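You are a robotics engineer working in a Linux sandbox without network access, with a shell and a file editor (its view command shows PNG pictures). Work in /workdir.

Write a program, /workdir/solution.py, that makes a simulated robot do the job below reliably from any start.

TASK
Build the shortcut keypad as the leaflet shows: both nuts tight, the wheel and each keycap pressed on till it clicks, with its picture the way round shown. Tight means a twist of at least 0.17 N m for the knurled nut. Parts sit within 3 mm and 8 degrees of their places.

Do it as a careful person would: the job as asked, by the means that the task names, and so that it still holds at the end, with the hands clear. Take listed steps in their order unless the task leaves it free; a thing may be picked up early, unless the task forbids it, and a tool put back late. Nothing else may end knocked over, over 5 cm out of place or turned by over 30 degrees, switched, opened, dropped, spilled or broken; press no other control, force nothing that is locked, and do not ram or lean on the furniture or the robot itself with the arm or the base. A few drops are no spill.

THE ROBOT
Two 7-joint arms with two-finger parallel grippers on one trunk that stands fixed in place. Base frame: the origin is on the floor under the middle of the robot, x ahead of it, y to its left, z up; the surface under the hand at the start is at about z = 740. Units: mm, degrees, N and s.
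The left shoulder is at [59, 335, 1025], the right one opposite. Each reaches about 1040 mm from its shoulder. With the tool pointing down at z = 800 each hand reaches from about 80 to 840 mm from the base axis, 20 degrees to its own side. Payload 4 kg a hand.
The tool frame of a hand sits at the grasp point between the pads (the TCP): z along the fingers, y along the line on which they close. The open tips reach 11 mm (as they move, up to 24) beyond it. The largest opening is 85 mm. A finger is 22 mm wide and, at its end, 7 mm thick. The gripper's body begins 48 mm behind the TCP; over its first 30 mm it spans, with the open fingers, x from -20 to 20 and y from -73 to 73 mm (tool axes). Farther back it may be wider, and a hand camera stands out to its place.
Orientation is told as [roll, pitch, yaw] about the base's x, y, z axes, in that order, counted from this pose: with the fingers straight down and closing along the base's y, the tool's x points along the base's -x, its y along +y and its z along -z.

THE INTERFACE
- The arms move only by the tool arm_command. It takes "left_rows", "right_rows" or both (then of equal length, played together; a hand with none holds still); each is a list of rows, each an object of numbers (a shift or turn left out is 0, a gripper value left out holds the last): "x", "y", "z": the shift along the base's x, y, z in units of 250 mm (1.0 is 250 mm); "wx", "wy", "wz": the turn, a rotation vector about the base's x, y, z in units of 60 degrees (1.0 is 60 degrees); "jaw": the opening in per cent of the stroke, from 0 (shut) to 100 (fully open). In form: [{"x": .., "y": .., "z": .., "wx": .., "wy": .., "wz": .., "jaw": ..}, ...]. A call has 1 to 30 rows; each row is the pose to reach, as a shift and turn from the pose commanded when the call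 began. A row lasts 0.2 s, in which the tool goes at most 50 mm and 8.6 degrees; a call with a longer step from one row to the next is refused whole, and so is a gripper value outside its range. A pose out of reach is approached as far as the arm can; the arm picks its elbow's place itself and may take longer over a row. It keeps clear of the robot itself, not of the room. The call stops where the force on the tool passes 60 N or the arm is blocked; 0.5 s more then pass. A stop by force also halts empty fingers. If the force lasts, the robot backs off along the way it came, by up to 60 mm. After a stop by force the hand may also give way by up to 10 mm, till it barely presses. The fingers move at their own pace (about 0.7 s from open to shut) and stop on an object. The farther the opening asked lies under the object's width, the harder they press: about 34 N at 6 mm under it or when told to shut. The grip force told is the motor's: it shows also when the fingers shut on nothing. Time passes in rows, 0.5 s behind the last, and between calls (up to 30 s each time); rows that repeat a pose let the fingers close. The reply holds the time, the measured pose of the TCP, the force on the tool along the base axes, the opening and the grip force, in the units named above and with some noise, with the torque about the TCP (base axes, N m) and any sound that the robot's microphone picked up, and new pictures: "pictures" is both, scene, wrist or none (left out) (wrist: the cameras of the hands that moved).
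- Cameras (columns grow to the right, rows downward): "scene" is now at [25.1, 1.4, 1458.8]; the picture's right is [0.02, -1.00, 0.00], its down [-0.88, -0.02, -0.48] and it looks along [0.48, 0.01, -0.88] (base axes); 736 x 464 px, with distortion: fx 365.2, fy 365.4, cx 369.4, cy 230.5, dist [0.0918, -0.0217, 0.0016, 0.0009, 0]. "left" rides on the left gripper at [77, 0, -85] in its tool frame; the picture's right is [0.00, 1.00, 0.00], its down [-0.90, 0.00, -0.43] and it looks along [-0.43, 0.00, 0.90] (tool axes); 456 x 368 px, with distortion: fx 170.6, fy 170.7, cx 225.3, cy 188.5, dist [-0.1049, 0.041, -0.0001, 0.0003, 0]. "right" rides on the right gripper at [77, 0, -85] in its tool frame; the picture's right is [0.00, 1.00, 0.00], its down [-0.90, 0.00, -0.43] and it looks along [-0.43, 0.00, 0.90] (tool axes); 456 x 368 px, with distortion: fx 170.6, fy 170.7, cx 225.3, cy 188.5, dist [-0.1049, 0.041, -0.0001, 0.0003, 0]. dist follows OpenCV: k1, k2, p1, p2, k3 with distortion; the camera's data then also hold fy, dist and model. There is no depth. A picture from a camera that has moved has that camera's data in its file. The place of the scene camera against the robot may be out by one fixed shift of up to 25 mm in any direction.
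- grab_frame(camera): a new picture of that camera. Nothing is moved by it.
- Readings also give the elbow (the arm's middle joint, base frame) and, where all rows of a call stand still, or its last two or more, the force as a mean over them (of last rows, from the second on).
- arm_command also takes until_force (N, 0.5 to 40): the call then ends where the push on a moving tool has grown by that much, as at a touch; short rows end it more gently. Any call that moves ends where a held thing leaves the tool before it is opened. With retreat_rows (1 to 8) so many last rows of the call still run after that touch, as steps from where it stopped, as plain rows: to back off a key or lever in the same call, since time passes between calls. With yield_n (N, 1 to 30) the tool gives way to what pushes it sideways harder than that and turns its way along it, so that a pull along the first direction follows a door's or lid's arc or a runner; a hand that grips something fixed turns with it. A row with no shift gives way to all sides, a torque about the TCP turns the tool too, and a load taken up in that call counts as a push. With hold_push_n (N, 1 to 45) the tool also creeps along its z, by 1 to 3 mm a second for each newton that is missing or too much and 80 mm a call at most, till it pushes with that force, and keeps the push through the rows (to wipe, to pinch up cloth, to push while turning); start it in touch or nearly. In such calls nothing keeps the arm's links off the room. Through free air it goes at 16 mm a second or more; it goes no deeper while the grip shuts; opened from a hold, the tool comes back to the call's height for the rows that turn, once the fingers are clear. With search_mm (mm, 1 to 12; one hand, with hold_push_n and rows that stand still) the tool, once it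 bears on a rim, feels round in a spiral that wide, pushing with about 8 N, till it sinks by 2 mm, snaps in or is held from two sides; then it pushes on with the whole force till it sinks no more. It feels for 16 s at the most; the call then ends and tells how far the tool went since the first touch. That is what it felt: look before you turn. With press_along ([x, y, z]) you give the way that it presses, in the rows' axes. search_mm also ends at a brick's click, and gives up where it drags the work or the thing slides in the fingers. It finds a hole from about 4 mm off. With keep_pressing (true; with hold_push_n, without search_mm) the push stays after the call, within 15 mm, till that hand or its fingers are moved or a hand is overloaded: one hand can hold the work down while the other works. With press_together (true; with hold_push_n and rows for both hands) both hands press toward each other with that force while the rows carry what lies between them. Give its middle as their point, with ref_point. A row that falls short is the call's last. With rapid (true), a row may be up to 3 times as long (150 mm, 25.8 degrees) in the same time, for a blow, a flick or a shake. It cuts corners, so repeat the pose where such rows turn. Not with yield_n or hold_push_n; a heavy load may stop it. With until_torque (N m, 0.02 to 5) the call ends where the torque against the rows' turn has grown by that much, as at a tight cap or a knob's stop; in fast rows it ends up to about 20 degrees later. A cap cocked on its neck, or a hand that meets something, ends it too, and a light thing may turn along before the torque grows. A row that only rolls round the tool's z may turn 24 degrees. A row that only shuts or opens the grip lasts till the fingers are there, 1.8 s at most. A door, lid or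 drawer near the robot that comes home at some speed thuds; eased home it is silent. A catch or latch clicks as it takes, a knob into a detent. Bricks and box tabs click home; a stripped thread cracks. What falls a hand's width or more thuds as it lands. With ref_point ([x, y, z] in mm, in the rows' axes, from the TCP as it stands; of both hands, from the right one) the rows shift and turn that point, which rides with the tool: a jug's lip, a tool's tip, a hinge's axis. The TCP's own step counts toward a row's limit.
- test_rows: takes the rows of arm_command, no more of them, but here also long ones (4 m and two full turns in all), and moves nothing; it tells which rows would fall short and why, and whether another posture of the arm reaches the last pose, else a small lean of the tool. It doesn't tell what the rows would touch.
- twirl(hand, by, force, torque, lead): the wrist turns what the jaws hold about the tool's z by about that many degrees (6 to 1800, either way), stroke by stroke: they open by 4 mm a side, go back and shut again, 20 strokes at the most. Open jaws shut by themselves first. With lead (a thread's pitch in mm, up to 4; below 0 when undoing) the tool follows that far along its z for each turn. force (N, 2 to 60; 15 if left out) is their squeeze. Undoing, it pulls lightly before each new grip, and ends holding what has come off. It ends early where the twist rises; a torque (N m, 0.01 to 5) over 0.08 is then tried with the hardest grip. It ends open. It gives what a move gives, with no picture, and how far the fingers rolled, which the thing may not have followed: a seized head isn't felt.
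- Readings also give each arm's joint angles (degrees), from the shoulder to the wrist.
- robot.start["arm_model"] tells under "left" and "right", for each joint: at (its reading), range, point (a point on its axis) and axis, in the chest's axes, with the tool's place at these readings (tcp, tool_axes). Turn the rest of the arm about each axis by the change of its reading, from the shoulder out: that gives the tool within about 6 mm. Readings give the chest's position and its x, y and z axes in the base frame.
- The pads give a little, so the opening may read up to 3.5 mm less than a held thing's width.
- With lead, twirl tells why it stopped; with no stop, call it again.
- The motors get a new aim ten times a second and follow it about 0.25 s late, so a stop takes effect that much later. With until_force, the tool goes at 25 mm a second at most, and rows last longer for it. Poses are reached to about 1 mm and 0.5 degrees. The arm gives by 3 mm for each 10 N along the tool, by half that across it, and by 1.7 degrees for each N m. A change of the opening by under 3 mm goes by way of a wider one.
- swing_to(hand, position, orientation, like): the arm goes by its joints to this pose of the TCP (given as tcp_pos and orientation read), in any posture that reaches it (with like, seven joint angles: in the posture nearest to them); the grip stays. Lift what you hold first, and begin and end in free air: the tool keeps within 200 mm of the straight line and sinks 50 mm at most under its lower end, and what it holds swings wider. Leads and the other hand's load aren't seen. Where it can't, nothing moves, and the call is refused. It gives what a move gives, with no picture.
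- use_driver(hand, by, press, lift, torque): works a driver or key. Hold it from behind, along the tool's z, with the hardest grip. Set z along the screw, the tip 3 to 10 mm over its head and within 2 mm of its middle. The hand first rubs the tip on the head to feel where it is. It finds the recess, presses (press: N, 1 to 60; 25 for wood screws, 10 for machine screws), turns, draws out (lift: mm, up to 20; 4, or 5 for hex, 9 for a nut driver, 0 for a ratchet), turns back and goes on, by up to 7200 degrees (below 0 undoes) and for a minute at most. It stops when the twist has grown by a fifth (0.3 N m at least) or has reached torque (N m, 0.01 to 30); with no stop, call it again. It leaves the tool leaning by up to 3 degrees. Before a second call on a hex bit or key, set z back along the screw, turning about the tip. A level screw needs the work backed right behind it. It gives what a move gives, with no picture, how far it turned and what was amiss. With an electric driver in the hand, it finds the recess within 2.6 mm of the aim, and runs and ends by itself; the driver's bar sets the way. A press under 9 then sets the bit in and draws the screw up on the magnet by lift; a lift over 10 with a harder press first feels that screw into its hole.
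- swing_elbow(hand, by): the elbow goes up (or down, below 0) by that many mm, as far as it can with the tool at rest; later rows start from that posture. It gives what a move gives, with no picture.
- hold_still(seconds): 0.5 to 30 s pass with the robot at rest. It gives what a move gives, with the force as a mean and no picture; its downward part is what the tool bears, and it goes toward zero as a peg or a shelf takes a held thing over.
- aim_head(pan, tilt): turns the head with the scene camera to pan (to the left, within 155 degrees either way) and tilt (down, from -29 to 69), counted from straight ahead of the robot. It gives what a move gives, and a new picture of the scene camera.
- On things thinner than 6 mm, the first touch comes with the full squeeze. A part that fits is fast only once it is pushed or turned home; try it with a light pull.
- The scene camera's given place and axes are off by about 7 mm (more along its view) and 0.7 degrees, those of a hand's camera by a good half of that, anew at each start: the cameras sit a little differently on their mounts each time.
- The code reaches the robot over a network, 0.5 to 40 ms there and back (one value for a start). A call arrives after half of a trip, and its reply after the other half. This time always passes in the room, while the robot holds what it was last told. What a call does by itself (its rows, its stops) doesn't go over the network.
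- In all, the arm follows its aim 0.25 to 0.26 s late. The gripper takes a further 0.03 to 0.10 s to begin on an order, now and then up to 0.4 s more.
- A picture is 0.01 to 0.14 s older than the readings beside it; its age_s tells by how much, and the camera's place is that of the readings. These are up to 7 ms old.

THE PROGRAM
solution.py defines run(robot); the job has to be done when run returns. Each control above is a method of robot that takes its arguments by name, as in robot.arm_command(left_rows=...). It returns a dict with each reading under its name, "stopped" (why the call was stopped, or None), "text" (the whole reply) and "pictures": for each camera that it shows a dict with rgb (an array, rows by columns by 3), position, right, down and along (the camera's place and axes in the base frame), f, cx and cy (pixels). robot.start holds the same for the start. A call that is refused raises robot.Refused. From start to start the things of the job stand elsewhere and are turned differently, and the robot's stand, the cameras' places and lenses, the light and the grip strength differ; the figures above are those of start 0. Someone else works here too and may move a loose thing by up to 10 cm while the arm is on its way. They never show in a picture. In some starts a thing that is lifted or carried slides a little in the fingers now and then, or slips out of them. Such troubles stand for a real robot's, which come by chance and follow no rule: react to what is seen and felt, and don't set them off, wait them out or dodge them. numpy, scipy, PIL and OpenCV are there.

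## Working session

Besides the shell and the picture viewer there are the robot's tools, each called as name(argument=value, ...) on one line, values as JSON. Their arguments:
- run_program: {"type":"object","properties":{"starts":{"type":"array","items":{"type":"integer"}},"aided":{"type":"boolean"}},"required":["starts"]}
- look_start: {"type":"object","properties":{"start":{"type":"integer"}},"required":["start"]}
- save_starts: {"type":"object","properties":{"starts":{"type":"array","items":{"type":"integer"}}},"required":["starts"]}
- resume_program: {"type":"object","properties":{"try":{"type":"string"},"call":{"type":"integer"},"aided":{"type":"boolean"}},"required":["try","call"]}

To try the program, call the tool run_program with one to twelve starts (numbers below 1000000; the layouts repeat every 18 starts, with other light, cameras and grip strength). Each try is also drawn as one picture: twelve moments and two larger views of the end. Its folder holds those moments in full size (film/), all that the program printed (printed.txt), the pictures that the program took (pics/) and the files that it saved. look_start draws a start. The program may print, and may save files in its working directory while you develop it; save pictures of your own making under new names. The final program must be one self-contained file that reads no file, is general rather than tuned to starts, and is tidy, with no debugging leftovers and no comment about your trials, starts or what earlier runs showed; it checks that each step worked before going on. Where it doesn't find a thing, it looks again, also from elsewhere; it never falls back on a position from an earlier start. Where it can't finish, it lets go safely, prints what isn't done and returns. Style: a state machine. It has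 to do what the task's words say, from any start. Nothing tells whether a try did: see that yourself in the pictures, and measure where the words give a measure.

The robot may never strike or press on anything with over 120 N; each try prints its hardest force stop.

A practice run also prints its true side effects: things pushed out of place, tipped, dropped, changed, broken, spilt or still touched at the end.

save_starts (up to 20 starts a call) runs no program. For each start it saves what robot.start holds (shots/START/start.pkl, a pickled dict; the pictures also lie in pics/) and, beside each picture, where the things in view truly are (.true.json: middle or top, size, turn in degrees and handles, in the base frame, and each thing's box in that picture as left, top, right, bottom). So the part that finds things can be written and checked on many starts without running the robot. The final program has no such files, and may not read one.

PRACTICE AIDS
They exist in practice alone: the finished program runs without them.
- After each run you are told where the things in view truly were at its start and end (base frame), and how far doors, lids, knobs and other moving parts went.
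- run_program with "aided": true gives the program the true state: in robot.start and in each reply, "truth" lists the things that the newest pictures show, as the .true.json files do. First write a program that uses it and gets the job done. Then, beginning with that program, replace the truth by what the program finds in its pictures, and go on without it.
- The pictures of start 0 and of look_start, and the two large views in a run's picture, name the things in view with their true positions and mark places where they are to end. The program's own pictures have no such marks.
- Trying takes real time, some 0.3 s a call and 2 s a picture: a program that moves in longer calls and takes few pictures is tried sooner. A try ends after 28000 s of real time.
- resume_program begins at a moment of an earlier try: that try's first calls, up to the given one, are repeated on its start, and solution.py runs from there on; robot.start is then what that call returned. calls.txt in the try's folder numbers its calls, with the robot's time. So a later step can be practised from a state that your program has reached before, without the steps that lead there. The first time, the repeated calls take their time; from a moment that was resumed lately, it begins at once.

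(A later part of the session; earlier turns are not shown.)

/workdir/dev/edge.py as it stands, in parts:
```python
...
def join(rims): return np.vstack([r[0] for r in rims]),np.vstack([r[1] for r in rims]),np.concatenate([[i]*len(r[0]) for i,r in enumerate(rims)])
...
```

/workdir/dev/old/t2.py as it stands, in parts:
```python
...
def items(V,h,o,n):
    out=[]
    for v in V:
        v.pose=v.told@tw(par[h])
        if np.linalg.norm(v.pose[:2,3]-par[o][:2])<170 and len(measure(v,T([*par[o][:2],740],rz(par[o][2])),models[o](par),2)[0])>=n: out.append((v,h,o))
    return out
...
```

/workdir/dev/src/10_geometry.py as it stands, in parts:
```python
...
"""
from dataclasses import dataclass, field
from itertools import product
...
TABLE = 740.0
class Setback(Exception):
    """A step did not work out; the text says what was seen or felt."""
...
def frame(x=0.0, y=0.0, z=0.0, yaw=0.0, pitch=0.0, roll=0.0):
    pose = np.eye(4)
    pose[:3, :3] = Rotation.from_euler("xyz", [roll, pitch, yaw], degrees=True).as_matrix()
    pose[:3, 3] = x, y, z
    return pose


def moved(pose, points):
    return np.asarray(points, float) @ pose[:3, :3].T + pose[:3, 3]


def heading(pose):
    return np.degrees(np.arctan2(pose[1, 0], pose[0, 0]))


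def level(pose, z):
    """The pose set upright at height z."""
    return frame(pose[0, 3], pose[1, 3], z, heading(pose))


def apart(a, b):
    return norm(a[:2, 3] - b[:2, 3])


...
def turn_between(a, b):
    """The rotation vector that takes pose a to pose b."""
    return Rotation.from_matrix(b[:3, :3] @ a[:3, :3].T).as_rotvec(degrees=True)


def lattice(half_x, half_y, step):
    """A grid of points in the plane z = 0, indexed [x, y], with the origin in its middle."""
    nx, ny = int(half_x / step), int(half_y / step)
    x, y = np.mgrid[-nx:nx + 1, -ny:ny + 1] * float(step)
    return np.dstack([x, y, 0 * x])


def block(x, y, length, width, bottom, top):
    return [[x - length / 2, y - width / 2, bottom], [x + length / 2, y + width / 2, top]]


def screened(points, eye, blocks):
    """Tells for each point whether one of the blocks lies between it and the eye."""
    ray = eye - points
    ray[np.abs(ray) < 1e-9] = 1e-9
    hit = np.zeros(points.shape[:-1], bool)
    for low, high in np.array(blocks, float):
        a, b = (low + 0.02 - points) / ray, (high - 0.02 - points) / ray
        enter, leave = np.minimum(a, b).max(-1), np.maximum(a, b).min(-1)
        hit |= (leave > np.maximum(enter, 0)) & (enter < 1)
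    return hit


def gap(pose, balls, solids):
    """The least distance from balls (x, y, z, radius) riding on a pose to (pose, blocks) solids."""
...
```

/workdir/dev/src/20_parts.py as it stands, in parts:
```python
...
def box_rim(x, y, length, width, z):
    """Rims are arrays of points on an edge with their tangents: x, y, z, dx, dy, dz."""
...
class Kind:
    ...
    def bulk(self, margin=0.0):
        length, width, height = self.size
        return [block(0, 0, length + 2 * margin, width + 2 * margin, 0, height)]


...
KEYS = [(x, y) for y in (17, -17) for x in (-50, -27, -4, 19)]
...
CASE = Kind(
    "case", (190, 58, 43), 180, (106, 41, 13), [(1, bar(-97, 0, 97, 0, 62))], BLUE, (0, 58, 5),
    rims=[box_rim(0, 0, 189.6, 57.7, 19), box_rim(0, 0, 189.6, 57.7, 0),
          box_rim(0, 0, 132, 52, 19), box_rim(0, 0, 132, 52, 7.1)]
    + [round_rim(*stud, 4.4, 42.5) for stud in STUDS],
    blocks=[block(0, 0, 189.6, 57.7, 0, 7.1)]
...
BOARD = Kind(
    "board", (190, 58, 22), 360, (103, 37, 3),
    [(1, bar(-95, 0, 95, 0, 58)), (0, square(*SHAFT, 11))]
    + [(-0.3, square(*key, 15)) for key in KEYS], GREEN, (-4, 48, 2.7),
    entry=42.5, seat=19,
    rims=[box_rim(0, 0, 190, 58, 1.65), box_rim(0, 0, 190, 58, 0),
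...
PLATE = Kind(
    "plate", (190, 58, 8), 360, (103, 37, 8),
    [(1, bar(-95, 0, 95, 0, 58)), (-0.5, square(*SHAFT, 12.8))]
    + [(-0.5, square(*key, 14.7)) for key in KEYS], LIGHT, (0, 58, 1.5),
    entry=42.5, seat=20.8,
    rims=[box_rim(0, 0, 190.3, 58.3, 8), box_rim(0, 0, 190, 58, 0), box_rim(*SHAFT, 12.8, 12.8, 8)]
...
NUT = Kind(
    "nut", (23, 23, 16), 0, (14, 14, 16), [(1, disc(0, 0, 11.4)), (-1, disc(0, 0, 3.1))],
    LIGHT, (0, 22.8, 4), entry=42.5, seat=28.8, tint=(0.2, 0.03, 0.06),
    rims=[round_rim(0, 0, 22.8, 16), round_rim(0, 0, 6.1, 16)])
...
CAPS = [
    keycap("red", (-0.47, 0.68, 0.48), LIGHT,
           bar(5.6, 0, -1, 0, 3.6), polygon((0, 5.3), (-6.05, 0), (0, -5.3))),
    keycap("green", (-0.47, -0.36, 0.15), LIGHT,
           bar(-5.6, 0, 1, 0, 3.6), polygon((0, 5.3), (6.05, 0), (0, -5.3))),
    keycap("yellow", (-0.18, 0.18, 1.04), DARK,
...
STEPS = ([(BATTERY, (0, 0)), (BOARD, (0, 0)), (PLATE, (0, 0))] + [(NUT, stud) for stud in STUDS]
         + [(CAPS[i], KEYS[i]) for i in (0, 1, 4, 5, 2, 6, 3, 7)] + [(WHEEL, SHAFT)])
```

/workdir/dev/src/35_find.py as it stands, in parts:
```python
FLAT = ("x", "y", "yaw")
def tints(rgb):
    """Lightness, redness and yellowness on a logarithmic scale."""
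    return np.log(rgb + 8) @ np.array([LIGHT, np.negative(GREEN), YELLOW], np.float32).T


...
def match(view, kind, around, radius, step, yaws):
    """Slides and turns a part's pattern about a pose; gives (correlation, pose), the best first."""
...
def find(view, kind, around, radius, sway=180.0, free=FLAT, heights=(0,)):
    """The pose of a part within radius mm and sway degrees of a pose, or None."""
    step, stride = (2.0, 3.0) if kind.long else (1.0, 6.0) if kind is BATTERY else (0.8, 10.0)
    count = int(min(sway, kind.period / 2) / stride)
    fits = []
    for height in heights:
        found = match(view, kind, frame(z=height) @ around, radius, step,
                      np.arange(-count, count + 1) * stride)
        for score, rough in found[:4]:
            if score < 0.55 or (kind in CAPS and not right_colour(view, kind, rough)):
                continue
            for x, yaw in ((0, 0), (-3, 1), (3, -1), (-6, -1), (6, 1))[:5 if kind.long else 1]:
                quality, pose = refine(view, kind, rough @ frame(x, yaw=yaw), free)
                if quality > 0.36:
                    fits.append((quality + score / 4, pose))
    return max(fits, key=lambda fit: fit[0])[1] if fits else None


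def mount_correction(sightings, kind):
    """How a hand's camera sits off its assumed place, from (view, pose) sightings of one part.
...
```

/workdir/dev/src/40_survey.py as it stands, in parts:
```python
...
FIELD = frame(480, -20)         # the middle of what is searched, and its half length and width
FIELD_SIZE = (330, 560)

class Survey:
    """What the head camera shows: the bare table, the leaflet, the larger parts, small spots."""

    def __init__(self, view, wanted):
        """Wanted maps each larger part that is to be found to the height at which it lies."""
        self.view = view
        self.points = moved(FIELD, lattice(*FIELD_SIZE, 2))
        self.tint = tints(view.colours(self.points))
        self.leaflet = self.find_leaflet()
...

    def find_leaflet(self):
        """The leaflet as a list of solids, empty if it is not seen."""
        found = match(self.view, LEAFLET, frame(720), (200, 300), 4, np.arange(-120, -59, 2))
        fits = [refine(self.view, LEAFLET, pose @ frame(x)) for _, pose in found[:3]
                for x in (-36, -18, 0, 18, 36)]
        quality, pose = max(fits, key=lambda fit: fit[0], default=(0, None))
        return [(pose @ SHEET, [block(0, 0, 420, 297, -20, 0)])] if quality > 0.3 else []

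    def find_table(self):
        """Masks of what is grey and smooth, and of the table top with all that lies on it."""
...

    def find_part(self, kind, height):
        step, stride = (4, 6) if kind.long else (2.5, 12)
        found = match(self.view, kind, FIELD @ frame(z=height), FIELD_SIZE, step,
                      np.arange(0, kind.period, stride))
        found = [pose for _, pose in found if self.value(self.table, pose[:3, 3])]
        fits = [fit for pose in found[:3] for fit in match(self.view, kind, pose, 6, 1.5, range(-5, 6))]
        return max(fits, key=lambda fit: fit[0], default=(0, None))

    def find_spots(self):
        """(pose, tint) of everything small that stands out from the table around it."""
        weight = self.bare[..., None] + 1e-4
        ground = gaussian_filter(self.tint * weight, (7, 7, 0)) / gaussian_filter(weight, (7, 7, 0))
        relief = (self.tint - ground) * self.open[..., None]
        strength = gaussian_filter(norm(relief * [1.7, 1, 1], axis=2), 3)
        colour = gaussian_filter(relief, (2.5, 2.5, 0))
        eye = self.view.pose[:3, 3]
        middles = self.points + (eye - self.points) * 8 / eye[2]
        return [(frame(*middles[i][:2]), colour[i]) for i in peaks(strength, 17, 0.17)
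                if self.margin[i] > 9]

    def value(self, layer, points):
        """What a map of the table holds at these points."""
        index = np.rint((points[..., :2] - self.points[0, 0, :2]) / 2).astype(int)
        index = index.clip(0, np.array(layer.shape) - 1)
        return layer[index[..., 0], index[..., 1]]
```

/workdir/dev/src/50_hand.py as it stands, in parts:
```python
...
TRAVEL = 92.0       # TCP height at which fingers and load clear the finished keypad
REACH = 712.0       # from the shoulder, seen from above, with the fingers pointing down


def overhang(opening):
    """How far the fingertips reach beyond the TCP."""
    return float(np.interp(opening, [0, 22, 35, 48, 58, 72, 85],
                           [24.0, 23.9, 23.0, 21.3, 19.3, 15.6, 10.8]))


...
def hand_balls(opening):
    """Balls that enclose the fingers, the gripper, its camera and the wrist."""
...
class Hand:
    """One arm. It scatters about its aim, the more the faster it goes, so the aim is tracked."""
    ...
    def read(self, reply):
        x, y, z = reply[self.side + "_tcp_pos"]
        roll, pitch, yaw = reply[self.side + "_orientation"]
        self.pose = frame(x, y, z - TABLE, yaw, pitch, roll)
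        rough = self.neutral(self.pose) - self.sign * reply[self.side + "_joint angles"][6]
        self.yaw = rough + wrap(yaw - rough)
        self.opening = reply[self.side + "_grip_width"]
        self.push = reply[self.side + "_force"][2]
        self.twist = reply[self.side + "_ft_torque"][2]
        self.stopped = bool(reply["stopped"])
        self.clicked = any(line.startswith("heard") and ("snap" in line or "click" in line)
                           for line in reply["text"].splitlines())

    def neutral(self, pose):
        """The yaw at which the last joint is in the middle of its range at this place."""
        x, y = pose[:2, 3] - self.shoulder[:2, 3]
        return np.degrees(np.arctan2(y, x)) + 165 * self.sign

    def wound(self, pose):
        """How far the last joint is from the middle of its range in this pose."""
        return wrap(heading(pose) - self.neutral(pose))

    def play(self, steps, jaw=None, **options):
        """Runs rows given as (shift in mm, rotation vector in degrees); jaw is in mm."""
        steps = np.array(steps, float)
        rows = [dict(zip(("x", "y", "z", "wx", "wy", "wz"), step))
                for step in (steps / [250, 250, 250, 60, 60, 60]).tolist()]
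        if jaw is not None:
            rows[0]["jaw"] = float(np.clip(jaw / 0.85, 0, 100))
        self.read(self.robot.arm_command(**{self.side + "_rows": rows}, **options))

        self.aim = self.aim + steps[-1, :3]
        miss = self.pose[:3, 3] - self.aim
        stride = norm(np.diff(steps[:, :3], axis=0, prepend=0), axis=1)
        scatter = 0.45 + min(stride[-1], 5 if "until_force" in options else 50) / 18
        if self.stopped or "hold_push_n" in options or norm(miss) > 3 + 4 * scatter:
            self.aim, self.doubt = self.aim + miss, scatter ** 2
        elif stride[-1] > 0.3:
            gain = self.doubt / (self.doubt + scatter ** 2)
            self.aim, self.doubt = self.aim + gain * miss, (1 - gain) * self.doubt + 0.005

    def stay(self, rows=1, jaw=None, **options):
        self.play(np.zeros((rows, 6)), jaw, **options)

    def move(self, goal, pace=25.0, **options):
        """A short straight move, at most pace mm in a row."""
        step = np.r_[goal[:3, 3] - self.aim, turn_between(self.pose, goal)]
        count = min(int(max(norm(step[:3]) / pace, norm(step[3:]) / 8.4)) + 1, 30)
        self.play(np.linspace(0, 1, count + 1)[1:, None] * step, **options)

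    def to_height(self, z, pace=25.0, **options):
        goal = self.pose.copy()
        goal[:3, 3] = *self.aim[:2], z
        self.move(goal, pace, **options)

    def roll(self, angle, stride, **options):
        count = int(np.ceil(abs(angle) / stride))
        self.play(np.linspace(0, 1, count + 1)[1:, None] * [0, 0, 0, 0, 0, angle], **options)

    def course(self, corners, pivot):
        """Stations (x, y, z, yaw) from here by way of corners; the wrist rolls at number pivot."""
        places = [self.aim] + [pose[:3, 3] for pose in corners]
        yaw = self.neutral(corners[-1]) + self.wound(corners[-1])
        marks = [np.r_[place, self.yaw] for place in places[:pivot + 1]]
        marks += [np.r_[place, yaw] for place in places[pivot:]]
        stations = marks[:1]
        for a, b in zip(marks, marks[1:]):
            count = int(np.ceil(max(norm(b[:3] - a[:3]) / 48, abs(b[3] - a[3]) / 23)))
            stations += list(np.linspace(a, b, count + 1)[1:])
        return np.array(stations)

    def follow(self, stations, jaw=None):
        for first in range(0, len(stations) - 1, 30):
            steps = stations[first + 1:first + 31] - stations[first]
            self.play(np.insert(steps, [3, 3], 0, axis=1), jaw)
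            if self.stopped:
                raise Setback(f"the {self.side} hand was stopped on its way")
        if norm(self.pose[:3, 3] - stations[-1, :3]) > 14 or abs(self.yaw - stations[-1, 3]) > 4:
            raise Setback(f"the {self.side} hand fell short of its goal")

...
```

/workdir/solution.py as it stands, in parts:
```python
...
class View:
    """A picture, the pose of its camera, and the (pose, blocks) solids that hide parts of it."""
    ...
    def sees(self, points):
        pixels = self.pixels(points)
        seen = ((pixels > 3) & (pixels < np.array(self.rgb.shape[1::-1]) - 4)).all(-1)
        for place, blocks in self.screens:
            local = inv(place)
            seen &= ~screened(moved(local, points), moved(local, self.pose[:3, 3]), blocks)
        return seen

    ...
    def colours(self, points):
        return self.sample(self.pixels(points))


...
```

View /workdir/tmp/a.png

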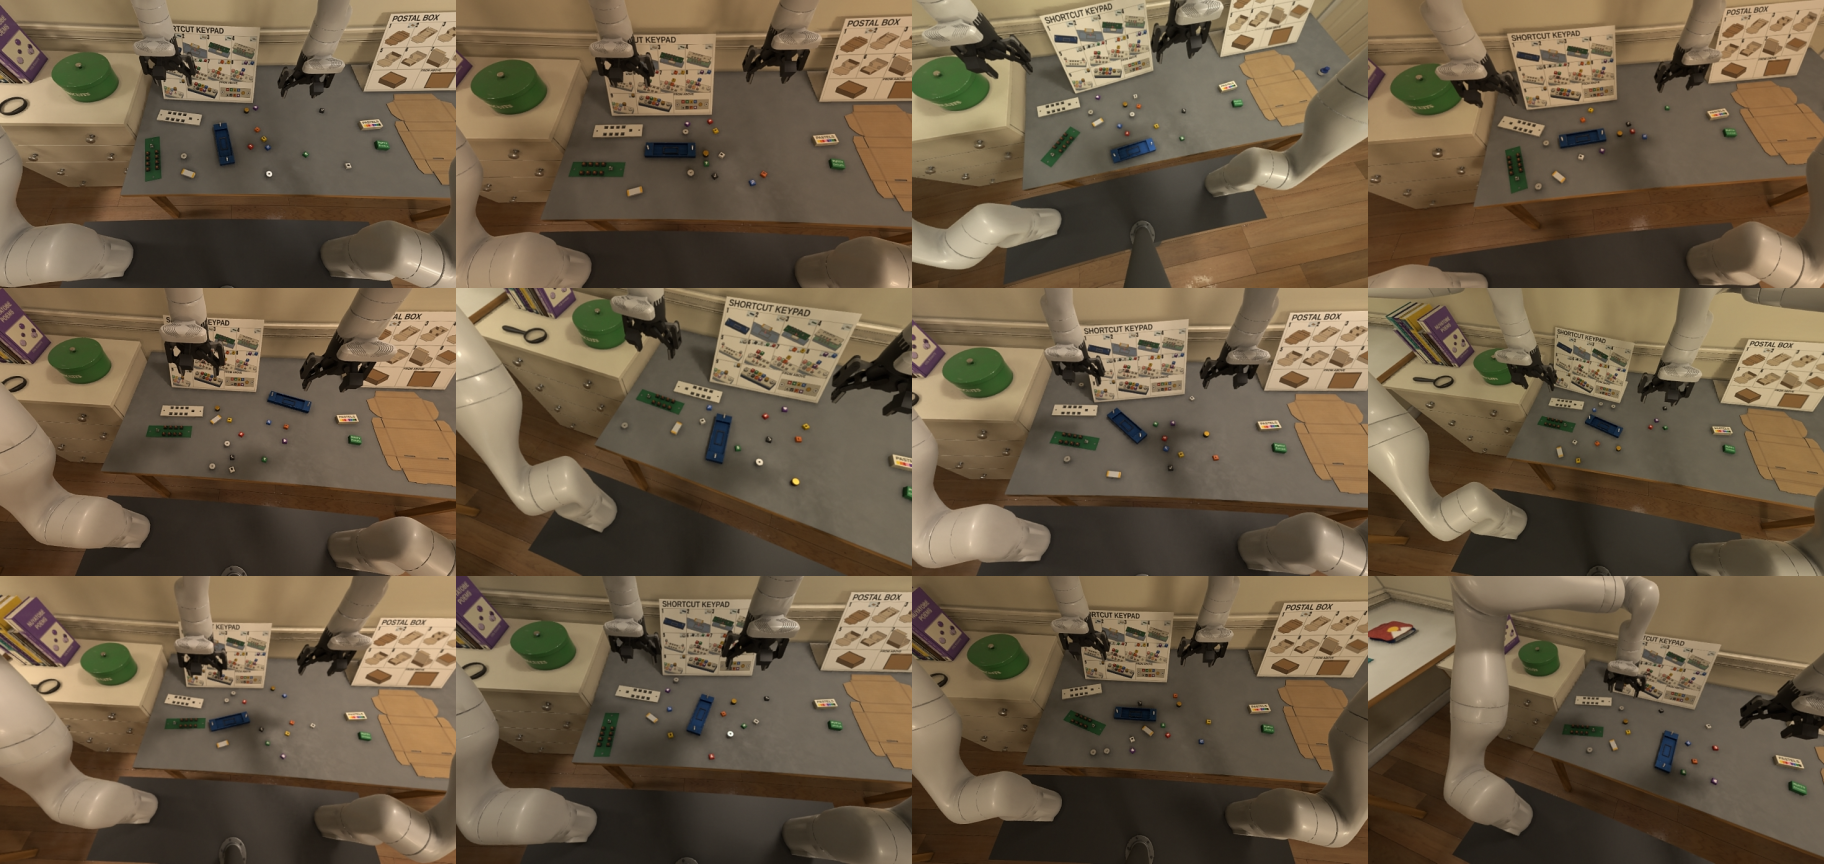

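```bash
cd /workdir/dev; python3 - <<'EOF'
import re
def sub(f,a,b):
    s=open(f).read(); assert s.count(a)==1,(f,a,s.count(a)); open(f,'w').write(s.replace(a,b))
sub('src/10_geometry.py','import dataclass, field','import dataclass, field, replace')
sub('src/10_geometry.py','''    ray = eye - points
    ray[np.abs(ray) < 1e-9] = 1e-9
    hit = np.zeros(points.shape[:-1], bool)
    for low, high in np.array(blocks, float):
        a, b = (low + 0.02 - points) / ray, (high - 0.02 - points) / ray
        enter, leave = np.minimum(a, b).max(-1), np.maximum(a, b).min(-1)
        hit |= (leave > np.maximum(enter, 0)) & (enter < 1)
    return hit
''','''    def crossed(origins, low, high):
        ray = eye - origins + 1e-9
        a, b = (low + 0.02 - origins) / ray, (high - 0.02 - origins) / ray
        enter, leave = np.minimum(a, b).max(-1), np.maximum(a, b).min(-1)
        return (leave > np.maximum(enter, 0)) & (enter < 1)

    blocks = np.array(blocks, float)
    hit = crossed(points, blocks[:, 0].min(0), blocks[:, 1].max(0))
    hit[hit] = np.any([crossed(points[hit], *corners) for corners in blocks], 0)
    return hit
''')
open('src/20_parts.py','a').write('''

def keypad_after(steps):
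    """The case with the parts of these steps on it, as one part."""
    top = [CASE, *(kind for kind, _ in steps if kind.long)][-1]
    blocks = [corners + [*place, kind.seat] for kind, place in [(CASE, (0, 0)), *steps]
              for corners in np.array(kind.blocks or kind.bulk(1))]
    return replace(top, name="keypad", size=(190, 58, 48), grip=CASE.grip, blocks=blocks,
                   face=(*top.face[:2], top.face[2] + top.seat),
                   rims=[rim + [0, 0, top.seat, 0, 0, 0] for rim in top.rims])
''')
sub('src/35_find.py','''        for score, rough in found[:4]:
''','''        for score, rough in found[:4] + [(0.6, around)] * kind.long:
''')
s=open('src/40_survey.py').read()
a=s.index('class Survey'); b=s.index('    def find_leaflet')
s=s[:a]+'''def camera_pose(picture):
    pose = frame(*(np.array(picture["position"]) - [0, 0, TABLE]))
    u, _, v = np.linalg.svd(np.c_[picture["right"], picture["down"], picture["along"]])
    pose[:3, :3] = u @ v
    return pose


class Survey:
    """What the head camera shows: the bare table, the leaflet, the larger parts, small spots."""

    def __init__(self, view, wanted):
        """Wanted maps each larger part that is to be found to its last known pose, or to None."""
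        self.view = view
        self.points = moved(FIELD, lattice(*FIELD_SIZE, 2))
        self.tint = tints(view.colours(self.points))
        self.leaflet = self.find_leaflet()
        view.screens = [(pose, [block(0, 0, 436, 313, -20, 5)]) for pose, _ in self.leaflet]
        smooth, self.table = self.find_table()
        self.parts = {}
        for kind, known in wanted.items():
            pose = self.find_part(kind, known)
            if pose is not None:
                self.parts[kind] = pose
                view.screens.append((pose, np.array(kind.blocks) + [[-5, -5, -1], [5, 5, 0]]))
        self.open = self.table & view.sees(self.points)
        self.bare = self.open & smooth
        self.margin = distance_transform_edt(self.open, 2)
        self.spots = self.find_spots()

'''+s[b:]
a=s.index('    def find_part'); b=s.index('    def find_spots')
s=s[:a]+'''    def find_part(self, kind, known):
        step, stride = (4, 6) if kind.long else (2.5, 12)
        if known is None:
            found = match(self.view, kind, FIELD, FIELD_SIZE, step, range(0, kind.period, stride))
        else:
            found = match(self.view, kind, known, 110, step, range(-18, 19, stride))
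        found = [pose for _, pose in found if self.value(self.table, pose[:3, 3])]
        fits = [fit for pose in found[:3] for fit in match(self.view, kind, pose, 6, 1.5, range(-5, 6))]
        return max(fits + [(0.6, known)], key=lambda fit: fit[0])[1]

'''+s[b:]
open('src/40_survey.py','w').write(s)
sub('src/50_hand.py','''        miss = self.pose[:3, 3] - self.aim
''','''        miss = self.pose[:3, 3] - self.aim - [0, 0, GIVE * self.push * (abs(self.push) > 2)]
''')
sub('src/50_hand.py','''self.doubt + 0.005
''','''self.doubt + 0.005
        if "left the tool" in self.stopped:
            raise Setback("the part slipped out of the fingers")
''')
sub('src/50_hand.py','''self.stopped = bool(reply["stopped"])''','''self.holding = reply[self.side + "_grasp_force"] > 5 and self.opening > 5
        self.stopped = reply["stopped"] or ""''')
sub('src/50_hand.py','''pointing down
''','''pointing down
GIVE = 0.3          # mm by which the arm yields to each N along the tool
''')
s=open('src/50_hand.py').read()
a=s.index('    def course'); b=s.index('    def follow')
s=s[:a]+'''    def course(self, corners, pivot):
        """Stations (x, y, z, yaw) from here by way of corners; the wrist rolls at number pivot."""
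        places = [self.aim] + [pose[:3, 3] for pose in corners]
        marks = [np.r_[place, self.yaw - self.neutral(self.aim)] for place in places[:pivot + 1]]
        marks += [np.r_[place, self.wound(corners[-1])] for place in places[pivot:]]
        stations = [np.r_[self.aim, self.yaw]]
        for a, b in zip(marks, marks[1:]):
            length = norm(b[:3] - a[:3])
            for count in range(int(length / 48) + 1, 100):
                leg = np.linspace(a, b, count + 1)
                leg[:, 3] += self.neutral(leg.T)
                if np.abs(np.diff(leg[:, 3])).max() < (8.4 if length else 23):
                    break
            stations += list(leg[1:])
        return np.array(stations)

'''+s[b:]
s=s.replace('''    def neutral(self, pose):
        """The yaw at which the last joint is in the middle of its range at this place."""
        x, y = pose[:2, 3] - self.shoulder[:2, 3]
''','''    def neutral(self, place):
        """The yaw at which the last joint is in the middle of its range at this place."""
        x, y = place[0] - self.shoulder[0, 3], place[1] - self.shoulder[1, 3]
''').replace('self.neutral(self.pose)','self.neutral((x, y))').replace('self.neutral(pose))','self.neutral(pose[:2, 3]))')
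open('src/50_hand.py','w').write(s)
EOF
cat > src/55_plan.py <<'EOF'


# ---------------------------------------------------------------- planning

SLACK = 9.0         # how much wider than a part the fingers open
DETOUR = 6.0        # the strain at which it is better to set a part aside and take it anew


def hold(kind, turn):
    """The pose of a hand that holds a part, in the part's frame."""
    x, width, tips = kind.grip
    return frame(x, 0, tips + overhang(width), turn)


def loaded(kind):
    """Balls that enclose a hand and the part between its fingers."""
    load = [(x, y, -12, 24) for x in range(-78, 79, 26) for y in (-12, 12) if kind.long]
    return np.vstack([hand_balls(kind.grip[1] + SLACK), *load])


def cheapest(options):
    """Of tuples that begin with a cost, the one that costs least; None if none is possible."""
    best = min(options, key=lambda option: option[0], default=(np.inf,))
    return best if best[0] < np.inf else None


class Planner:
    """Chooses hands, grips, places and routes on a surveyed table."""

    def __init__(self, hands, scene=None):
        self.hands, self.scene, self.tall = hands, scene, []
        if scene is not None:
            across = scene.points[scene.table][:, 1]
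            beside = [block(500, y, 1200, 400, -100, 200) for y in (across.max() + 235, across.min() - 235)]
            self.tall = scene.leaflet + [(np.eye(4), beside)]

    def strain(self, hand, pose, balls):
        """How awkward a pose is for a hand: 0 if it is easy, infinite if it cannot be taken."""
        reach = apart(pose, hand.shoulder)
        if not 180 < reach < REACH or hand.sign * pose[1, 3] < -230:
            return np.inf
        clear, wound = gap(pose, balls, self.tall), hand.sign * hand.wound(pose)
        if clear < 8:
            return np.inf
        return max(wound - 60, -150 - wound, 0) / 60 + max(reach - 670, 0) / 50 + max(45 - clear, 0) / 6

    def route(self, hand, goal, balls):
        """The shortest course to a goal that keeps well clear of all that is tall."""
        def clearance(stations):
            return min(gap(frame(*station), balls, self.tall) for station in stations)

        here = frame(*hand.aim, hand.yaw)
        top = max(here[2, 3], goal[2, 3])
        hub = frame(400, np.clip((here[1, 3] + goal[1, 3]) / 2, -180, 180), top)
        ways = [([goal], 0), ([goal], 1), ([hub, goal], 1), ([level(here, top), level(goal, top), goal], 1),
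                ([level(here, 330), level(goal, 330), goal], 1)]
        wanted = min(35, gap(here, balls, self.tall) - 2, gap(goal, balls, self.tall) - 2)
        courses = []
        for way in ways:
            courses.append(hand.course(*way))
            if clearance(courses[-1]) > wanted:
                return courses[-1]
        stations = max(courses, key=clearance)
        if clearance(stations) < 8:
            raise Setback("there is no clear way past the leaflet")
        return stations

    def viewpoint(self, spot):
        """(cost, hand, pose) from which a spot on the table is seen well."""
        balls = hand_balls(70)
        poses = [frame(*spot[:2, 3], TRAVEL, yaw) @ frame(40) for yaw in range(0, 360, 20)]
        return cheapest((self.strain(hand, pose, balls) + apart(pose, hand.pose) / 500
                         + abs(hand.wound(pose) - hand.wound(hand.pose)) / 300, hand, pose)
                        for hand, pose in product(self.hands, poses))

    def tour(self, hand, part):
        """Poses that show a long part to a hand from all sides."""
        balls, poses = hand_balls(85), []
        for wound, side, height in ((-150, 50, 95), (-65, -50, 150), (20, 50, 150), (100, -50, 95)):
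            middle = frame(*part[:2, 3], 0, hand.neutral(part[:2, 3]) + wound * hand.sign)
            options = [middle @ frame(x, y, z) for z, x, y in
                       product((height, height + 50), (40, 10, 80), (side, -side, 0))]
            poses += [pose for pose in options if self.strain(hand, pose, balls) < np.inf
                      and gap(pose, balls, self.tall) > 45][:1]
        return poses

    def goal(self, hand, kind, turn, place):
        """(cost, yaw): the best way round to put a held part on its place."""
        if kind in CAPS and turn % 180:
            return None
        step = 30 if kind is NUT else 360 if kind in CAPS or kind is PLATE else 180
        first, balls = 0 if kind.period else -turn, loaded(kind)
        return cheapest((self.strain(hand, place @ frame(yaw=yaw) @ hold(kind, turn), balls), yaw)
                        for yaw in range(first, first + 360, step))

    def grip(self, kind, pose, place):
        """(cost, hand, turn): the best way to take a part that is to go to a place, if it has one."""
        around = [(there, other.bulk()) for other, there in self.scene.parts.items() if other is not kind]
        around += [(spot, [block(0, 0, 16, 16, 0, 16)]) for spot, _ in self.scene.spots
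                   if 24 < apart(spot, pose) < 120]
        balls, options = hand_balls(kind.grip[1] + SLACK), []
        for hand, turn in product(self.hands, range(0, 360, 90 if kind in CAPS else 180 if kind.period else 30)):
            grasp = pose @ hold(kind, turn)
            goal = None if place is None else self.goal(hand, kind, turn, place)
            options.append((self.strain(hand, grasp, balls) + max(8 - gap(grasp, balls, around), 0) * 0.8
                            + (min(goal[0], DETOUR) if goal else DETOUR) + apart(grasp, hand.pose) / 400
                            + abs(hand.wound(grasp) - hand.wound(hand.pose)) / 400, hand, turn))
        return cheapest(options)

    def awkwardness(self, kind, pose):
        """The strain for both hands of working on a part that lies at a pose."""
        places = [KEYS[0], KEYS[4], (50, 17), (50, -17)] if kind.grip is CASE.grip else [(0, 0)]
        balls = hand_balls(30)
        return max(min(self.strain(hand, pose @ frame(*place) @ hold(kind, turn), balls) for turn in (0, 180))
                   for hand, place in product(self.hands, places))

    def free_places(self, kind):
        """Poses on the bare table where both hands can work on a part, the handiest first."""
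        scene = self.scene
        room = distance_transform_edt(scene.bare, 2)
        outline = box_rim(0, 0, *kind.size[:2], 0)[::3, :3]
        middles = scene.points[::8, ::8][room[::8, ::8] > kind.size[1] / 2 + 12]
        spots = np.array([spot[:3, 3] for spot, _ in scene.spots] + [(0, 0, 0)])
        options = []
        for middle, yaw in product(middles[np.abs(middles[:, 1]) < 200], range(0, 180, 30)):
            pose = frame(*middle, yaw)
            rim = moved(pose, outline)
            free = min(scene.value(room, rim).min(), norm(rim[:, None] - spots, axis=2).min() - 14)
            if free > 12:
                options.append((norm(middle[:2] - [430, 0]) / 12 - min(free, 30), pose))
        options.sort(key=lambda option: option[0])
        return (pose for _, pose in options if self.awkwardness(kind, pose) < 0.5)
EOF
cat > src/60_build.py <<'EOF'


# ---------------------------------------------------------------- the state machine

PATIENCE = 220      # states that one step may take; a setback counts for twenty
TIGHT = 0.26        # N m to which the nuts are turned


class Build:
    """Each state is a method that returns the next state."""

    def __init__(self, robot):
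        self.robot = robot
        self.hands = [Hand(robot, "left"), Hand(robot, "right")]
        self.hand = self.hands[0]
        self.planner = Planner(self.hands)
        self.head_shift = np.eye(4)     # corrects the place told for the head camera
        self.landmark = None            # a part that a hand has just measured, for that correction
        self.done = 0                   # how many steps are finished
        self.patience = PATIENCE
        self.model = keypad_after([])   # the keypad as it looks now
        self.keypad = None              # and its pose
        self.kind = None                # the part being handled
        self.leads = []                 # places to look for it
        self.pose = None                # where it lies
        self.turn = 0                   # the hand's yaw against it
        self.held = None                # its pose in the hand
        self.yaw = 0                    # its yaw on the keypad
        self.rolled = 0.0               # how far a nut has been run down

    def run(self):
        state = self.survey
        while state and self.patience > 0:
            self.patience -= 1
            try:
                state = state()
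            except (Setback, self.robot.Refused) as trouble:
                print(f"setback: {trouble}")
                self.patience -= 20
                state = self.recover
        self.finish()

    # ---- helpers

    def place(self):
        """The pose that the part of the present step is to have; None if the keypad is handled."""
        if self.kind is self.model:
            return None
        return self.keypad @ frame(*STEPS[self.done][1], self.kind.seat)

    def travel(self, goal, jaw=None, hand=None):
        hand = hand or self.hand
        if hand.aim[2] < TRAVEL - 8:
            hand.to_height(TRAVEL)
        balls = loaded(self.kind) if hand.holding else hand_balls(max(hand.opening, jaw or 0))
        hand.follow(self.planner.route(hand, goal, balls), jaw)

    def park(self, but=None):
        for hand in self.hands:
            if hand is not but and norm(hand.aim - hand.rest[:3, 3]) > 20:
                self.travel(hand.rest, hand=hand)

    def look_for_part(self, around, radii, sway=180):
        view = self.hand.look()
        view.screens += self.planner.scene.leaflet
        if self.kind is not self.model:
            view.screens.append((self.keypad, self.model.blocks))
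        for radius in radii:
            pose = find(view, self.kind, around, radius, sway)
            if pose is not None:
                return pose
        return None

    def sight_keypad(self, view):
        pose = find(view, self.model, self.keypad, 110, 24)
        if pose is None:
            raise Setback("the keypad is not where it was")
        shift, self.keypad = apart(pose, self.keypad), pose
        return shift

    def lower(self, goal):
        """Brings the held part over a pose and lowers it; gives the height at which it bears."""
        hand = self.hand
        grasp = goal @ inv(self.held)
        hand.move(level(grasp, hand.aim[2]))
        hand.move(level(grasp, grasp[2, 3] - 2), until_force=3)
        return (hand.pose @ self.held)[2, 3]

    def let_go(self):
        hand = self.hand
        if hand.push > 2:
            hand.to_height(hand.pose[2, 3], pace=3)
        if hand.holding:
            hand.stay(jaw=hand.opening + SLACK)

    def set_down(self, pose):
        self.travel(level(pose @ inv(self.held), TRAVEL))
        self.lower(pose)
        self.let_go()

    # ---- states: finding

    def survey(self):
        """Looks over the table with the hands out of the way."""
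        self.park()
        pan = (0, 12, -12)[(PATIENCE - self.patience) // 20 % 3]
        picture = self.robot.aim_head(pan=pan, tilt=55)["pictures"]["scene"]
        loose = dict.fromkeys(kind for kind, _ in STEPS[self.done:] if kind.blocks)
        scene = Survey(View(picture, self.head_shift @ camera_pose(picture)),
                       {self.model: self.keypad, **loose})
        if self.landmark and self.landmark[0] in scene.parts:
            (kind, pose), self.landmark = self.landmark, None
            self.head_shift = frame(*(pose - scene.parts[kind])[:2, 3]) @ self.head_shift
            return self.survey
        if self.planner.scene:
            scene.spots += [spot for spot in self.planner.scene.spots
                            if scene.value(scene.margin, spot[0][:3, 3]) < 9]
        self.planner = Planner(self.hands, scene)
        if self.model not in scene.parts:
            raise Setback("the case is not seen")
        self.keypad = scene.parts[self.model]
        return self.choose

    def choose(self):
        """Takes up the next step, or first moves a keypad that the hands can hardly reach."""
        scene = self.planner.scene
        self.kind = STEPS[self.done][0]
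        if (self.planner.awkwardness(self.model, self.keypad) > DETOUR
                and next(self.planner.free_places(self.model), None) is not None):
            self.kind = self.model
        spots = sorted(scene.spots, key=lambda spot: norm(spot[1] - self.kind.tint)) if self.kind.tint else []
        sweep = [frame(*point) for point in scene.points[30::70, ::70][scene.table[30::70, ::70]]]
        sweep.sort(key=lambda spot: apart(spot, self.keypad))
        self.leads = [spot for spot, _ in spots[:3]] + sweep
        self.pose = scene.parts.get(self.kind)
        return self.search if self.pose is None else self.aim

    def calibrate(self):
        """Learns how the hand's camera sits by looking at one long part from all sides."""
        hand, parts = self.hand, self.planner.scene.parts
        for kind in (kind for kind in (PLATE, self.model, BOARD) if kind in parts):
            tour, sightings = self.planner.tour(hand, parts[kind]), []
            for pose in tour if len(tour) > 2 else []:
                self.travel(pose, 85)
                view = hand.look()
                seen = find(view, kind, parts[kind], 50, 20, (*FLAT, "z"), (-7, 0, 7))
                sightings += [] if seen is None else [(view, seen)]
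            if len(sightings) > 2:
                correction, pose, support = mount_correction(sightings, kind)
                if support > 0.45:
                    if not any(other.calibrated for other in self.hands):
                        self.landmark = kind, pose
                    hand.mount, hand.calibrated = hand.mount @ correction, True
                    return self.survey if self.landmark else self.choose
        raise Setback(f"the pictures of the {hand.side} hand do not agree")

    def search(self):
        """Looks for the part from close by, at one likely place after another."""
        if not self.leads:
            raise Setback(f"the {self.kind.name} is not found")
        lead = self.leads.pop(0)
        viewpoint = self.planner.viewpoint(lead)
        if viewpoint is None:
            return self.search
        _, self.hand, pose = viewpoint
        self.park(but=self.hand)
        if not self.hand.calibrated:
            return self.calibrate
        self.travel(pose, 70)
        self.pose = self.look_for_part(lead, (40, 110))
        return self.search if self.pose is None else self.aim

    def aim(self):
        """Hovers over the part until two looks agree on where it lies."""
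        kind = self.kind
        grip = self.planner.grip(kind, self.pose, self.place())
        if grip is None:
            raise Setback(f"the {kind.name} is out of reach")
        _, self.hand, self.turn = grip
        self.park(but=self.hand)
        if not self.hand.calibrated:
            return self.calibrate
        self.travel(level(self.pose @ hold(kind, self.turn), TRAVEL), kind.grip[1] + SLACK)
        before, self.pose = self.pose, self.look_for_part(self.pose, (110,) if kind.long else (20, 110), 30)
        if self.pose is None:
            return self.search
        agreed = apart(before, self.pose) < 3 and norm(turn_between(before, self.pose)) < 8
        return self.grasp if agreed else self.aim

    # ---- states: handling

    def grasp(self):
        hand, kind = self.hand, self.kind
        grasp = self.pose @ hold(kind, self.turn)
        hand.move(level(grasp, TRAVEL - 12))
        hand.move(grasp, until_force=4)
        if hand.stopped:
            raise Setback(f"the fingers met something on their way to the {kind.name}")
        hand.stay(jaw=0)
        if not -4.5 < hand.opening - kind.grip[1] < 2:
            hand.stay(jaw=kind.grip[1] + SLACK)
            raise Setback(f"the fingers did not close on the {kind.name}")
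        # The fingers centre and square the part, but leave it where it is along them.
        x, _, z = moved(inv(hand.pose), self.pose[:3, 3])
        self.held = frame(x, 0, z, -self.turn)
        hand.to_height(TRAVEL)
        return self.set_aside if kind is self.model else self.carry

    def set_aside(self):
        """Puts the part where both hands can work on it."""
        balls = loaded(self.kind)
        for place in self.planner.free_places(self.kind):
            for pose in (place, place @ frame(yaw=180)):
                if self.planner.strain(self.hand, pose @ inv(self.held), balls) < 0.5:
                    self.set_down(pose)
                    if self.kind is self.model:
                        self.keypad = pose
                    return self.survey
        raise Setback(f"there is no room to set the {self.kind.name} aside")

    def carry(self):
        """Brings the part to the keypad and measures both."""
        hand, kind, planner = self.hand, self.kind, self.planner
        goal = planner.goal(hand, kind, self.turn, self.place())
        if goal is None:
            return self.set_aside
        self.yaw = goal[1]
        over = level(self.place() @ frame(yaw=self.yaw + self.turn), TRAVEL)
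        middle = frame(*self.keypad[:2, 3], TRAVEL, heading(over))
        sightings = []
        for side in (85, -85) if kind.long else (0,):
            poses = [middle @ frame(45, side), middle @ frame(0, side), over @ frame(0, side)]
            for pose in [pose for pose in poses if planner.strain(hand, pose, loaded(kind)) < DETOUR][:1]:
                self.travel(pose)
                view = hand.look()
                view.screens.append((hand.pose @ self.held, kind.blocks or kind.bulk(1)))
                if self.sight_keypad(view) > 25:
                    return self.carry
                sightings.append(self.keypad)
        if not sightings:
            return self.set_aside
        self.keypad = level(np.mean(sightings, 0), 0)
        return self.start_nut if kind is NUT else self.lay_in if kind.blocks else self.press

    def lay_in(self):
        """Lowers the battery into its frame, or the board or plate over the studs."""
        hand, kind = self.hand, self.kind
        for x, y in PECKS:
            height = self.lower(self.place() @ frame(x, y, yaw=self.yaw))
            if height < kind.seat + 1.2:
                self.let_go()
                self.keypad = self.keypad @ frame(yaw=self.yaw)
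                return self.check
            hand.to_height(kind.entry + 4 - self.held[2, 3], pace=10)
        raise Setback(f"the {kind.name} does not go home")

    def press(self):
        """Presses a keycap or the wheel on until it clicks."""
        hand, kind = self.hand, self.kind
        for x, y in PECKS:
            height = self.lower(self.place() @ frame(x, y, yaw=self.yaw))
            if height < kind.entry + 1:
                for force in (14, 18, 22):
                    hand.stay(8, hold_push_n=force)
                    if hand.clicked:
                        self.let_go()
                        return self.check
                break
            hand.to_height(hand.aim[2] + 5, pace=5)
        raise Setback(f"the {kind.name} does not click")

    def start_nut(self):
        """Sets a nut on its stud."""
        hand = self.hand
        for x, y in PECKS:
            self.lower(self.place() @ frame(x, y, yaw=self.yaw))
            hand.stay(5, hold_push_n=4)
            self.pose, self.rolled = hand.pose @ self.held, 0.0
            if self.pose[2, 3] < NUT.entry - 4:
                self.let_go()
                return self.run_down
            hand.to_height(NUT.entry + 4 - self.held[2, 3], pace=5)
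        raise Setback("the nut does not go on its stud")

    def regrip_nut(self):
        """Winds the wrist back and grips the nut anew; gives how far the wrist can then roll."""
        hand = self.hand
        self.let_go()
        axis = frame(*self.pose[:3, 3], hand.neutral(self.pose[:2, 3]))
        first, last = self.planner.stroke(hand, axis @ hold(NUT, 0))
        hand.roll(first - (hand.yaw - hand.neutral(hand.aim)), 23)
        hand.move(axis @ hold(NUT, first), pace=2)
        hand.stay(jaw=0)
        if not hand.holding:
            raise Setback("the nut is not between the fingers")
        return first - last

    def run_down(self):
        """One stroke on the nut. The hand pushes down, which keeps the case from turning along."""
        hand = self.hand
        stroke = self.regrip_nut()
        before = hand.pose[2, 3], hand.yaw
        hand.stay(2, hold_push_n=5)
        hand.roll(-stroke, 20 if self.rolled < 1700 else 9, hold_push_n=5, until_torque=0.13)
        self.pose[2, 3] += hand.pose[2, 3] - before[0]
        self.rolled += before[1] - hand.yaw
        if self.rolled > 3600:
            raise Setback("the nut turns without getting tight")
        return self.tighten if hand.stopped else self.run_down

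    def tighten(self):
        hand = self.hand
        self.regrip_nut()
        for torque in (0.2, TIGHT):
            hand.stay(3, hold_push_n=6)
            hand.roll(-24, 3, hold_push_n=6, until_torque=torque)
            if "torque" not in hand.stopped:
                return self.run_down
        self.let_go()
        return self.check

    # ---- states: checking and ending

    def check(self):
        """Sees whether the part sits on its place."""
        hand, kind = self.hand, self.kind
        hand.to_height(TRAVEL)
        middle = frame(*self.keypad[:2, 3], TRAVEL, heading(hand.pose)) @ frame(45)
        if self.planner.strain(hand, middle, hand_balls(70)) < 3:
            self.travel(middle, 70)
        view = hand.look()
        model = keypad_after(STEPS[:self.done + 1])
        pose = find(view, model, self.keypad, 30, 12)
        if pose is None:
            raise Setback(f"the {kind.name} is not seen on its place")
        self.keypad, self.model = pose, model
        self.done, self.patience = self.done + 1, PATIENCE
        return self.survey if self.done < len(STEPS) else None

    def recover(self):
        """Frees the hand; what it still carries goes back to where it lay."""
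        hand = self.hand
        hand.stay()
        if hand.holding:
            self.set_down(self.pose)
        return self.survey

    def finish(self):
        try:
            self.recover()
            self.park()
        except (Setback, self.robot.Refused) as trouble:
            print(f"the hands could not be cleared: {trouble}")
        missing = [kind.name for kind, _ in STEPS[self.done:]]
        print("not done: " + ", ".join(missing) if missing else "the keypad is built")


def run(robot):
    Build(robot).run()
EOF
python3 - <<'EOF'
def sub(f,a,b):
    s=open(f).read(); assert s.count(a)==1,(f,a,s.count(a)); open(f,'w').write(s.replace(a,b))
sub('/workdir/dev/src/60_build.py','''nuts are turned
''','''nuts are turned
PECKS = [(0, 0), (0, 0), (0.9, 0), (-0.9, 0), (0, 0.9), (0, -0.9)]      # where a part is tried
''')
sub('/workdir/dev/src/55_plan.py','''    def awkwardness''','''    def stroke(self, hand, pose):
        """The widest clear sweep of the wrist about a pose at its neutral yaw: (from, to)."""
        angles = np.arange(-155, 101, 15) * hand.sign
        balls = loaded(NUT)
        clear = np.array([gap(pose @ frame(yaw=angle), balls, self.tall) for angle in angles])
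        runs = label(clear >= min(30, np.median(clear)))[0]
        widest = angles[runs == 1 + np.bincount(runs)[1:].argmax()]
        return widest.max(), widest.min()

    def awkwardness''')
EOF
cat > hooks.py <<'EOF'


# ======== development hooks
import pickle as _pk, time as _tm, traceback as _tb
_SHORT={'keypad case':'case','flat battery':'battery','switch board':'board','key plate':'plate','knurled nut':'nut','keypad wheel':'wheel','keypad leaflet':'leaflet'}
class Spy:
    def __init__(s,r,log): s.r=r; s.start=r.start; s.Refused=r.Refused; s.log=log; s.n=0; s.last=r.start; s.t=0
    def __getattr__(s,n):
        def f(**k):
            s.n+=1
            r=s.last=getattr(s.r,n)(**k); s.t=r.get('time_s',s.t)
            if n=='arm_command':
                d='left' if 'left_rows' in k else 'right'; rows=k[d+'_rows']; p=r[d+'_tcp_pos']
                heard=[l for l in r['text'].splitlines() if l.startswith('heard')]
                print('    #%d t%.0f %s n%d %s-> %.1f %.1f %.1f y%.1f w%.1f F%s M%s %s %s'%(s.n,s.t,d[0],len(rows),''.join('%s=%s '%(a,b) for a,b in k.items() if 'rows' not in a)+('jaw=%.0f '%(rows[0]['jaw']*.85) if 'jaw' in rows[0] else ''),p[0],p[1],p[2]-740,r[d+'_orientation'][2],r[d+'_grip_width'],r[d+'_force'],r[d+'_ft_torque'],(r['stopped'] or '')[-90:-45],heard or ''),s.near(p) if r[d+'_grasp_force']>5 else '',file=s.log)
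            if n=='aim_head':
                pic=r['pictures']['scene']; _pk.dump(dict(pic=pic,truth=r.get('truth'),done=s.b.done,keypad=s.b.keypad,shift=s.b.head_shift),open('s%03d.pkl'%s.n,'wb'))
            return r
        return f
    def near(s,p):
        T=s.last.get('truth') or []
        if not T: return ''
        t=min(T,key=lambda t:norm(np.array(t['centre'])-p+[0,0,15]))
        return '| %s %s y%.0f tilt%s g%.0f'%(_SHORT.get(t['name'],t['name'].split()[0]),(np.array(t['centre'])-p).round(1),t['yaw'],t['tilt'],max(s.last['left_grasp_force'],s.last['right_grasp_force']))
def run(robot):
    np.set_printoptions(precision=1,suppress=True,linewidth=200)
    log=open('log.txt','w',1); spy=Spy(robot,log)
    if RESUME: spy.start=robot.hold_still(seconds=.5)
    b=spy.b=Build(spy); cur=['']
    look=Hand.look
    def look2(h):
        v=look(h)
        _pk.dump(dict(pic=v.picture,pose=h.pose,opening=h.opening,mount=h.mount,side=h.side,truth=spy.last.get('truth'),done=b.done,kind=b.kind and b.kind.name,held=b.held,keypad=b.keypad,part=b.pose,state=cur[0]),open('v%03d_%s.pkl'%(spy.n,cur[0]),'wb'))
        return v
    Hand.look=look2
    def P(p): return 'None' if p is None else '(%.1f %.1f %.1f y%.1f)'%(*p[:3,3],heading(p))
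    def wrapstate(name):
        f=getattr(b,name)
        def g():
            cur[0]=name; t=_tm.process_time()
            if name=='survey':
                _pk.dump(dict(done=b.done,keypad=b.keypad,shift=b.head_shift,mounts=[(h.mount,h.calibrated) for h in b.hands]),open('b%03d.pkl'%spy.n,'wb'))
                if b.done>=STOP: return None
            try: return f()
            except Setback as e: print('SETBACK',e,file=log); raise
            finally: print('%s done=%d #%d t%.0f %s %s turn=%s part%s keypad%s cpu%.1f'%(name.upper(),b.done,spy.n,spy.t,b.kind and b.kind.name,b.hand.side,b.turn,P(b.pose),P(b.keypad),_tm.process_time()-t),file=log)
        setattr(b,name,g)
    for n in 'survey choose calibrate search aim grasp set_aside carry lay_in press start_nut run_down tighten check recover inspect'.split():
        if hasattr(b,n): wrapstate(n)
    if RESUME:
        b.done=RESUME['done']; b.keypad=RESUME['keypad']; b.head_shift=RESUME['shift']; b.model=keypad_after(STEPS[:b.done])
        for h,(m,c) in zip(b.hands,RESUME['mounts']): h.mount,h.calibrated=m,c
    try: b.run()
    except Exception: _tb.print_exc(file=log); print(_tb.format_exc()[-800:])
EOF
cat > mk.py <<'EOF'
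"""mk.py [final] [stop=N] [resume=path/b###.pkl]"""
import sys,glob,pickle
s=''.join(open(f).read() for f in sorted(glob.glob('/workdir/dev/src/*.py')))
o=dict(a.split('=') for a in sys.argv[1:] if '=' in a)
if 'final' not in sys.argv:
    s+=open('/workdir/dev/hooks.py').read()+'\nSTOP=%s\nRESUME=%s\n'%(o.get('stop',99),'_pk.loads(%r)'%open(o['resume'],'rb').read() if 'resume' in o else None)
    if 'extra' in o: s+=open(o['extra']).read()
compile(s,'s','exec'); open('/workdir/solution.py','w').write(s)
EOF
python3 mk.py; python3 -m pyflakes ../solution.py 2>&1 | head; df -h /workdir | tail -1
```

```text
python3.13: No module named pyflakes
/dev/vda        252G  1.9G   80G   3% /
```

run_program(starts=[0], aided=true)

```text
start 0: the program ran to its end; ended at 7 s after 3 calls; force stops 0; side effects: none; picture: runs/018_start0/film.png
truly, at the start (base frame, mm): keypad case middle [500.0, -83.0, 761.0], turned -4.0 degrees; flat battery middle [496.0, 166.0, 746.0], turned 110.0 degrees; switch board middle [566.0, 137.0, 751.0], turned -89.0 degrees; key plate middle [669.0, 203.0, 744.0], turned 92.0 degrees; knurled nut middle [474.0, 60.0, 748.0], turned -157.0 degrees; knurled nut middle [508.0, -169.0, 748.0], turned -50.0 degrees; red keycap middle [606.0, -236.0, 746.0], turned 51.0 degrees; green keycap middle [359.0, -98.0, 746.0], turned -152.0 degrees; yellow keycap middle [351.0, -209.0, 746.0], turned -79.0 degrees; blue keycap middle [651.0, 5.0, 746.0], turned -149.0 degrees; white keycap middle [423.0, 63.0, 746.0], turned 81.0 degrees; black keycap middle [543.0, -9.0, 746.0], turned -55.0 degrees; orange keycap middle [432.0, -239.0, 746.0], turned 169.0 degrees; purple keycap middle [396.0, -298.0, 746.0], turned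 -163.0 degrees; keypad wheel middle [369.0, 81.0, 748.0], turned 106.0 degrees; keypad leaflet middle [841.0, -25.0, 873.0], turned -89.0 degrees
truly, at the end (base frame, mm): keypad case middle [500.0, -83.0, 761.0], turned -4.0 degrees; flat battery middle [496.0, 166.0, 746.0], turned 110.0 degrees; switch board middle [566.0, 137.0, 751.0], turned -89.0 degrees; key plate middle [669.0, 203.0, 744.0], turned 92.0 degrees; knurled nut middle [474.0, 60.0, 748.0], turned -157.0 degrees; knurled nut middle [508.0, -169.0, 748.0], turned -50.0 degrees; red keycap middle [606.0, -236.0, 746.0], turned 51.0 degrees; green keycap middle [359.0, -98.0, 746.0], turned -152.0 degrees; yellow keycap middle [351.0, -209.0, 746.0], turned -79.0 degrees; blue keycap middle [651.0, 5.0, 746.0], turned -149.0 degrees; white keycap middle [423.0, 63.0, 746.0], turned 81.0 degrees; black keycap middle [543.0, -9.0, 746.0], turned -55.0 degrees; orange keycap middle [432.0, -239.0, 746.0], turned 169.0 degrees; purple keycap middle [396.0, -298.0, 746.0], turned -163.0 degrees; keypad wheel middle [369.0, 81.0, 748.0], turned 106.0 degrees; putty eraser middle [498.0, -610.0, 749.0], turned -98.0 degrees
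init__
    self.leaflet = self.find_leaflet()
                   ~~~~~~~~~~~~~~~~~^^
  File "solution.py", line 514, in find_leaflet
    fits = [refine(self.view, LEAFLET, pose @ frame(x)) for _, pose in found[:3]
            ~~~~~~^^^^^^^^^^^^^^^^^^^^^^^^^^^^^^^^^^^^^
  File "solution.py", line 421, in refine
    edges = Edges(view, kind, pose, reach)
  File "solution.py", line 370, in __init__
    seen &= ~screened(rims[:, :3], moved(inv(pose), view.pose[:3, 3]), kind.blocks)
             ~~~~~~~~^^^^^^^^^^^^^^^^^^^^^^^^^^^^^^^^^^^^^^^^^^^^^^^^^^^^^^^^^^^^^^
  File "solution.py", line 82, in screened
    hit = crossed(points, blocks[:, 0].min(0), blocks[:, 1].max(0))
                          ~~~~~~^^^^^^
IndexError: too many indices for array: array is 1-dimensional, but 2 were indexed
```

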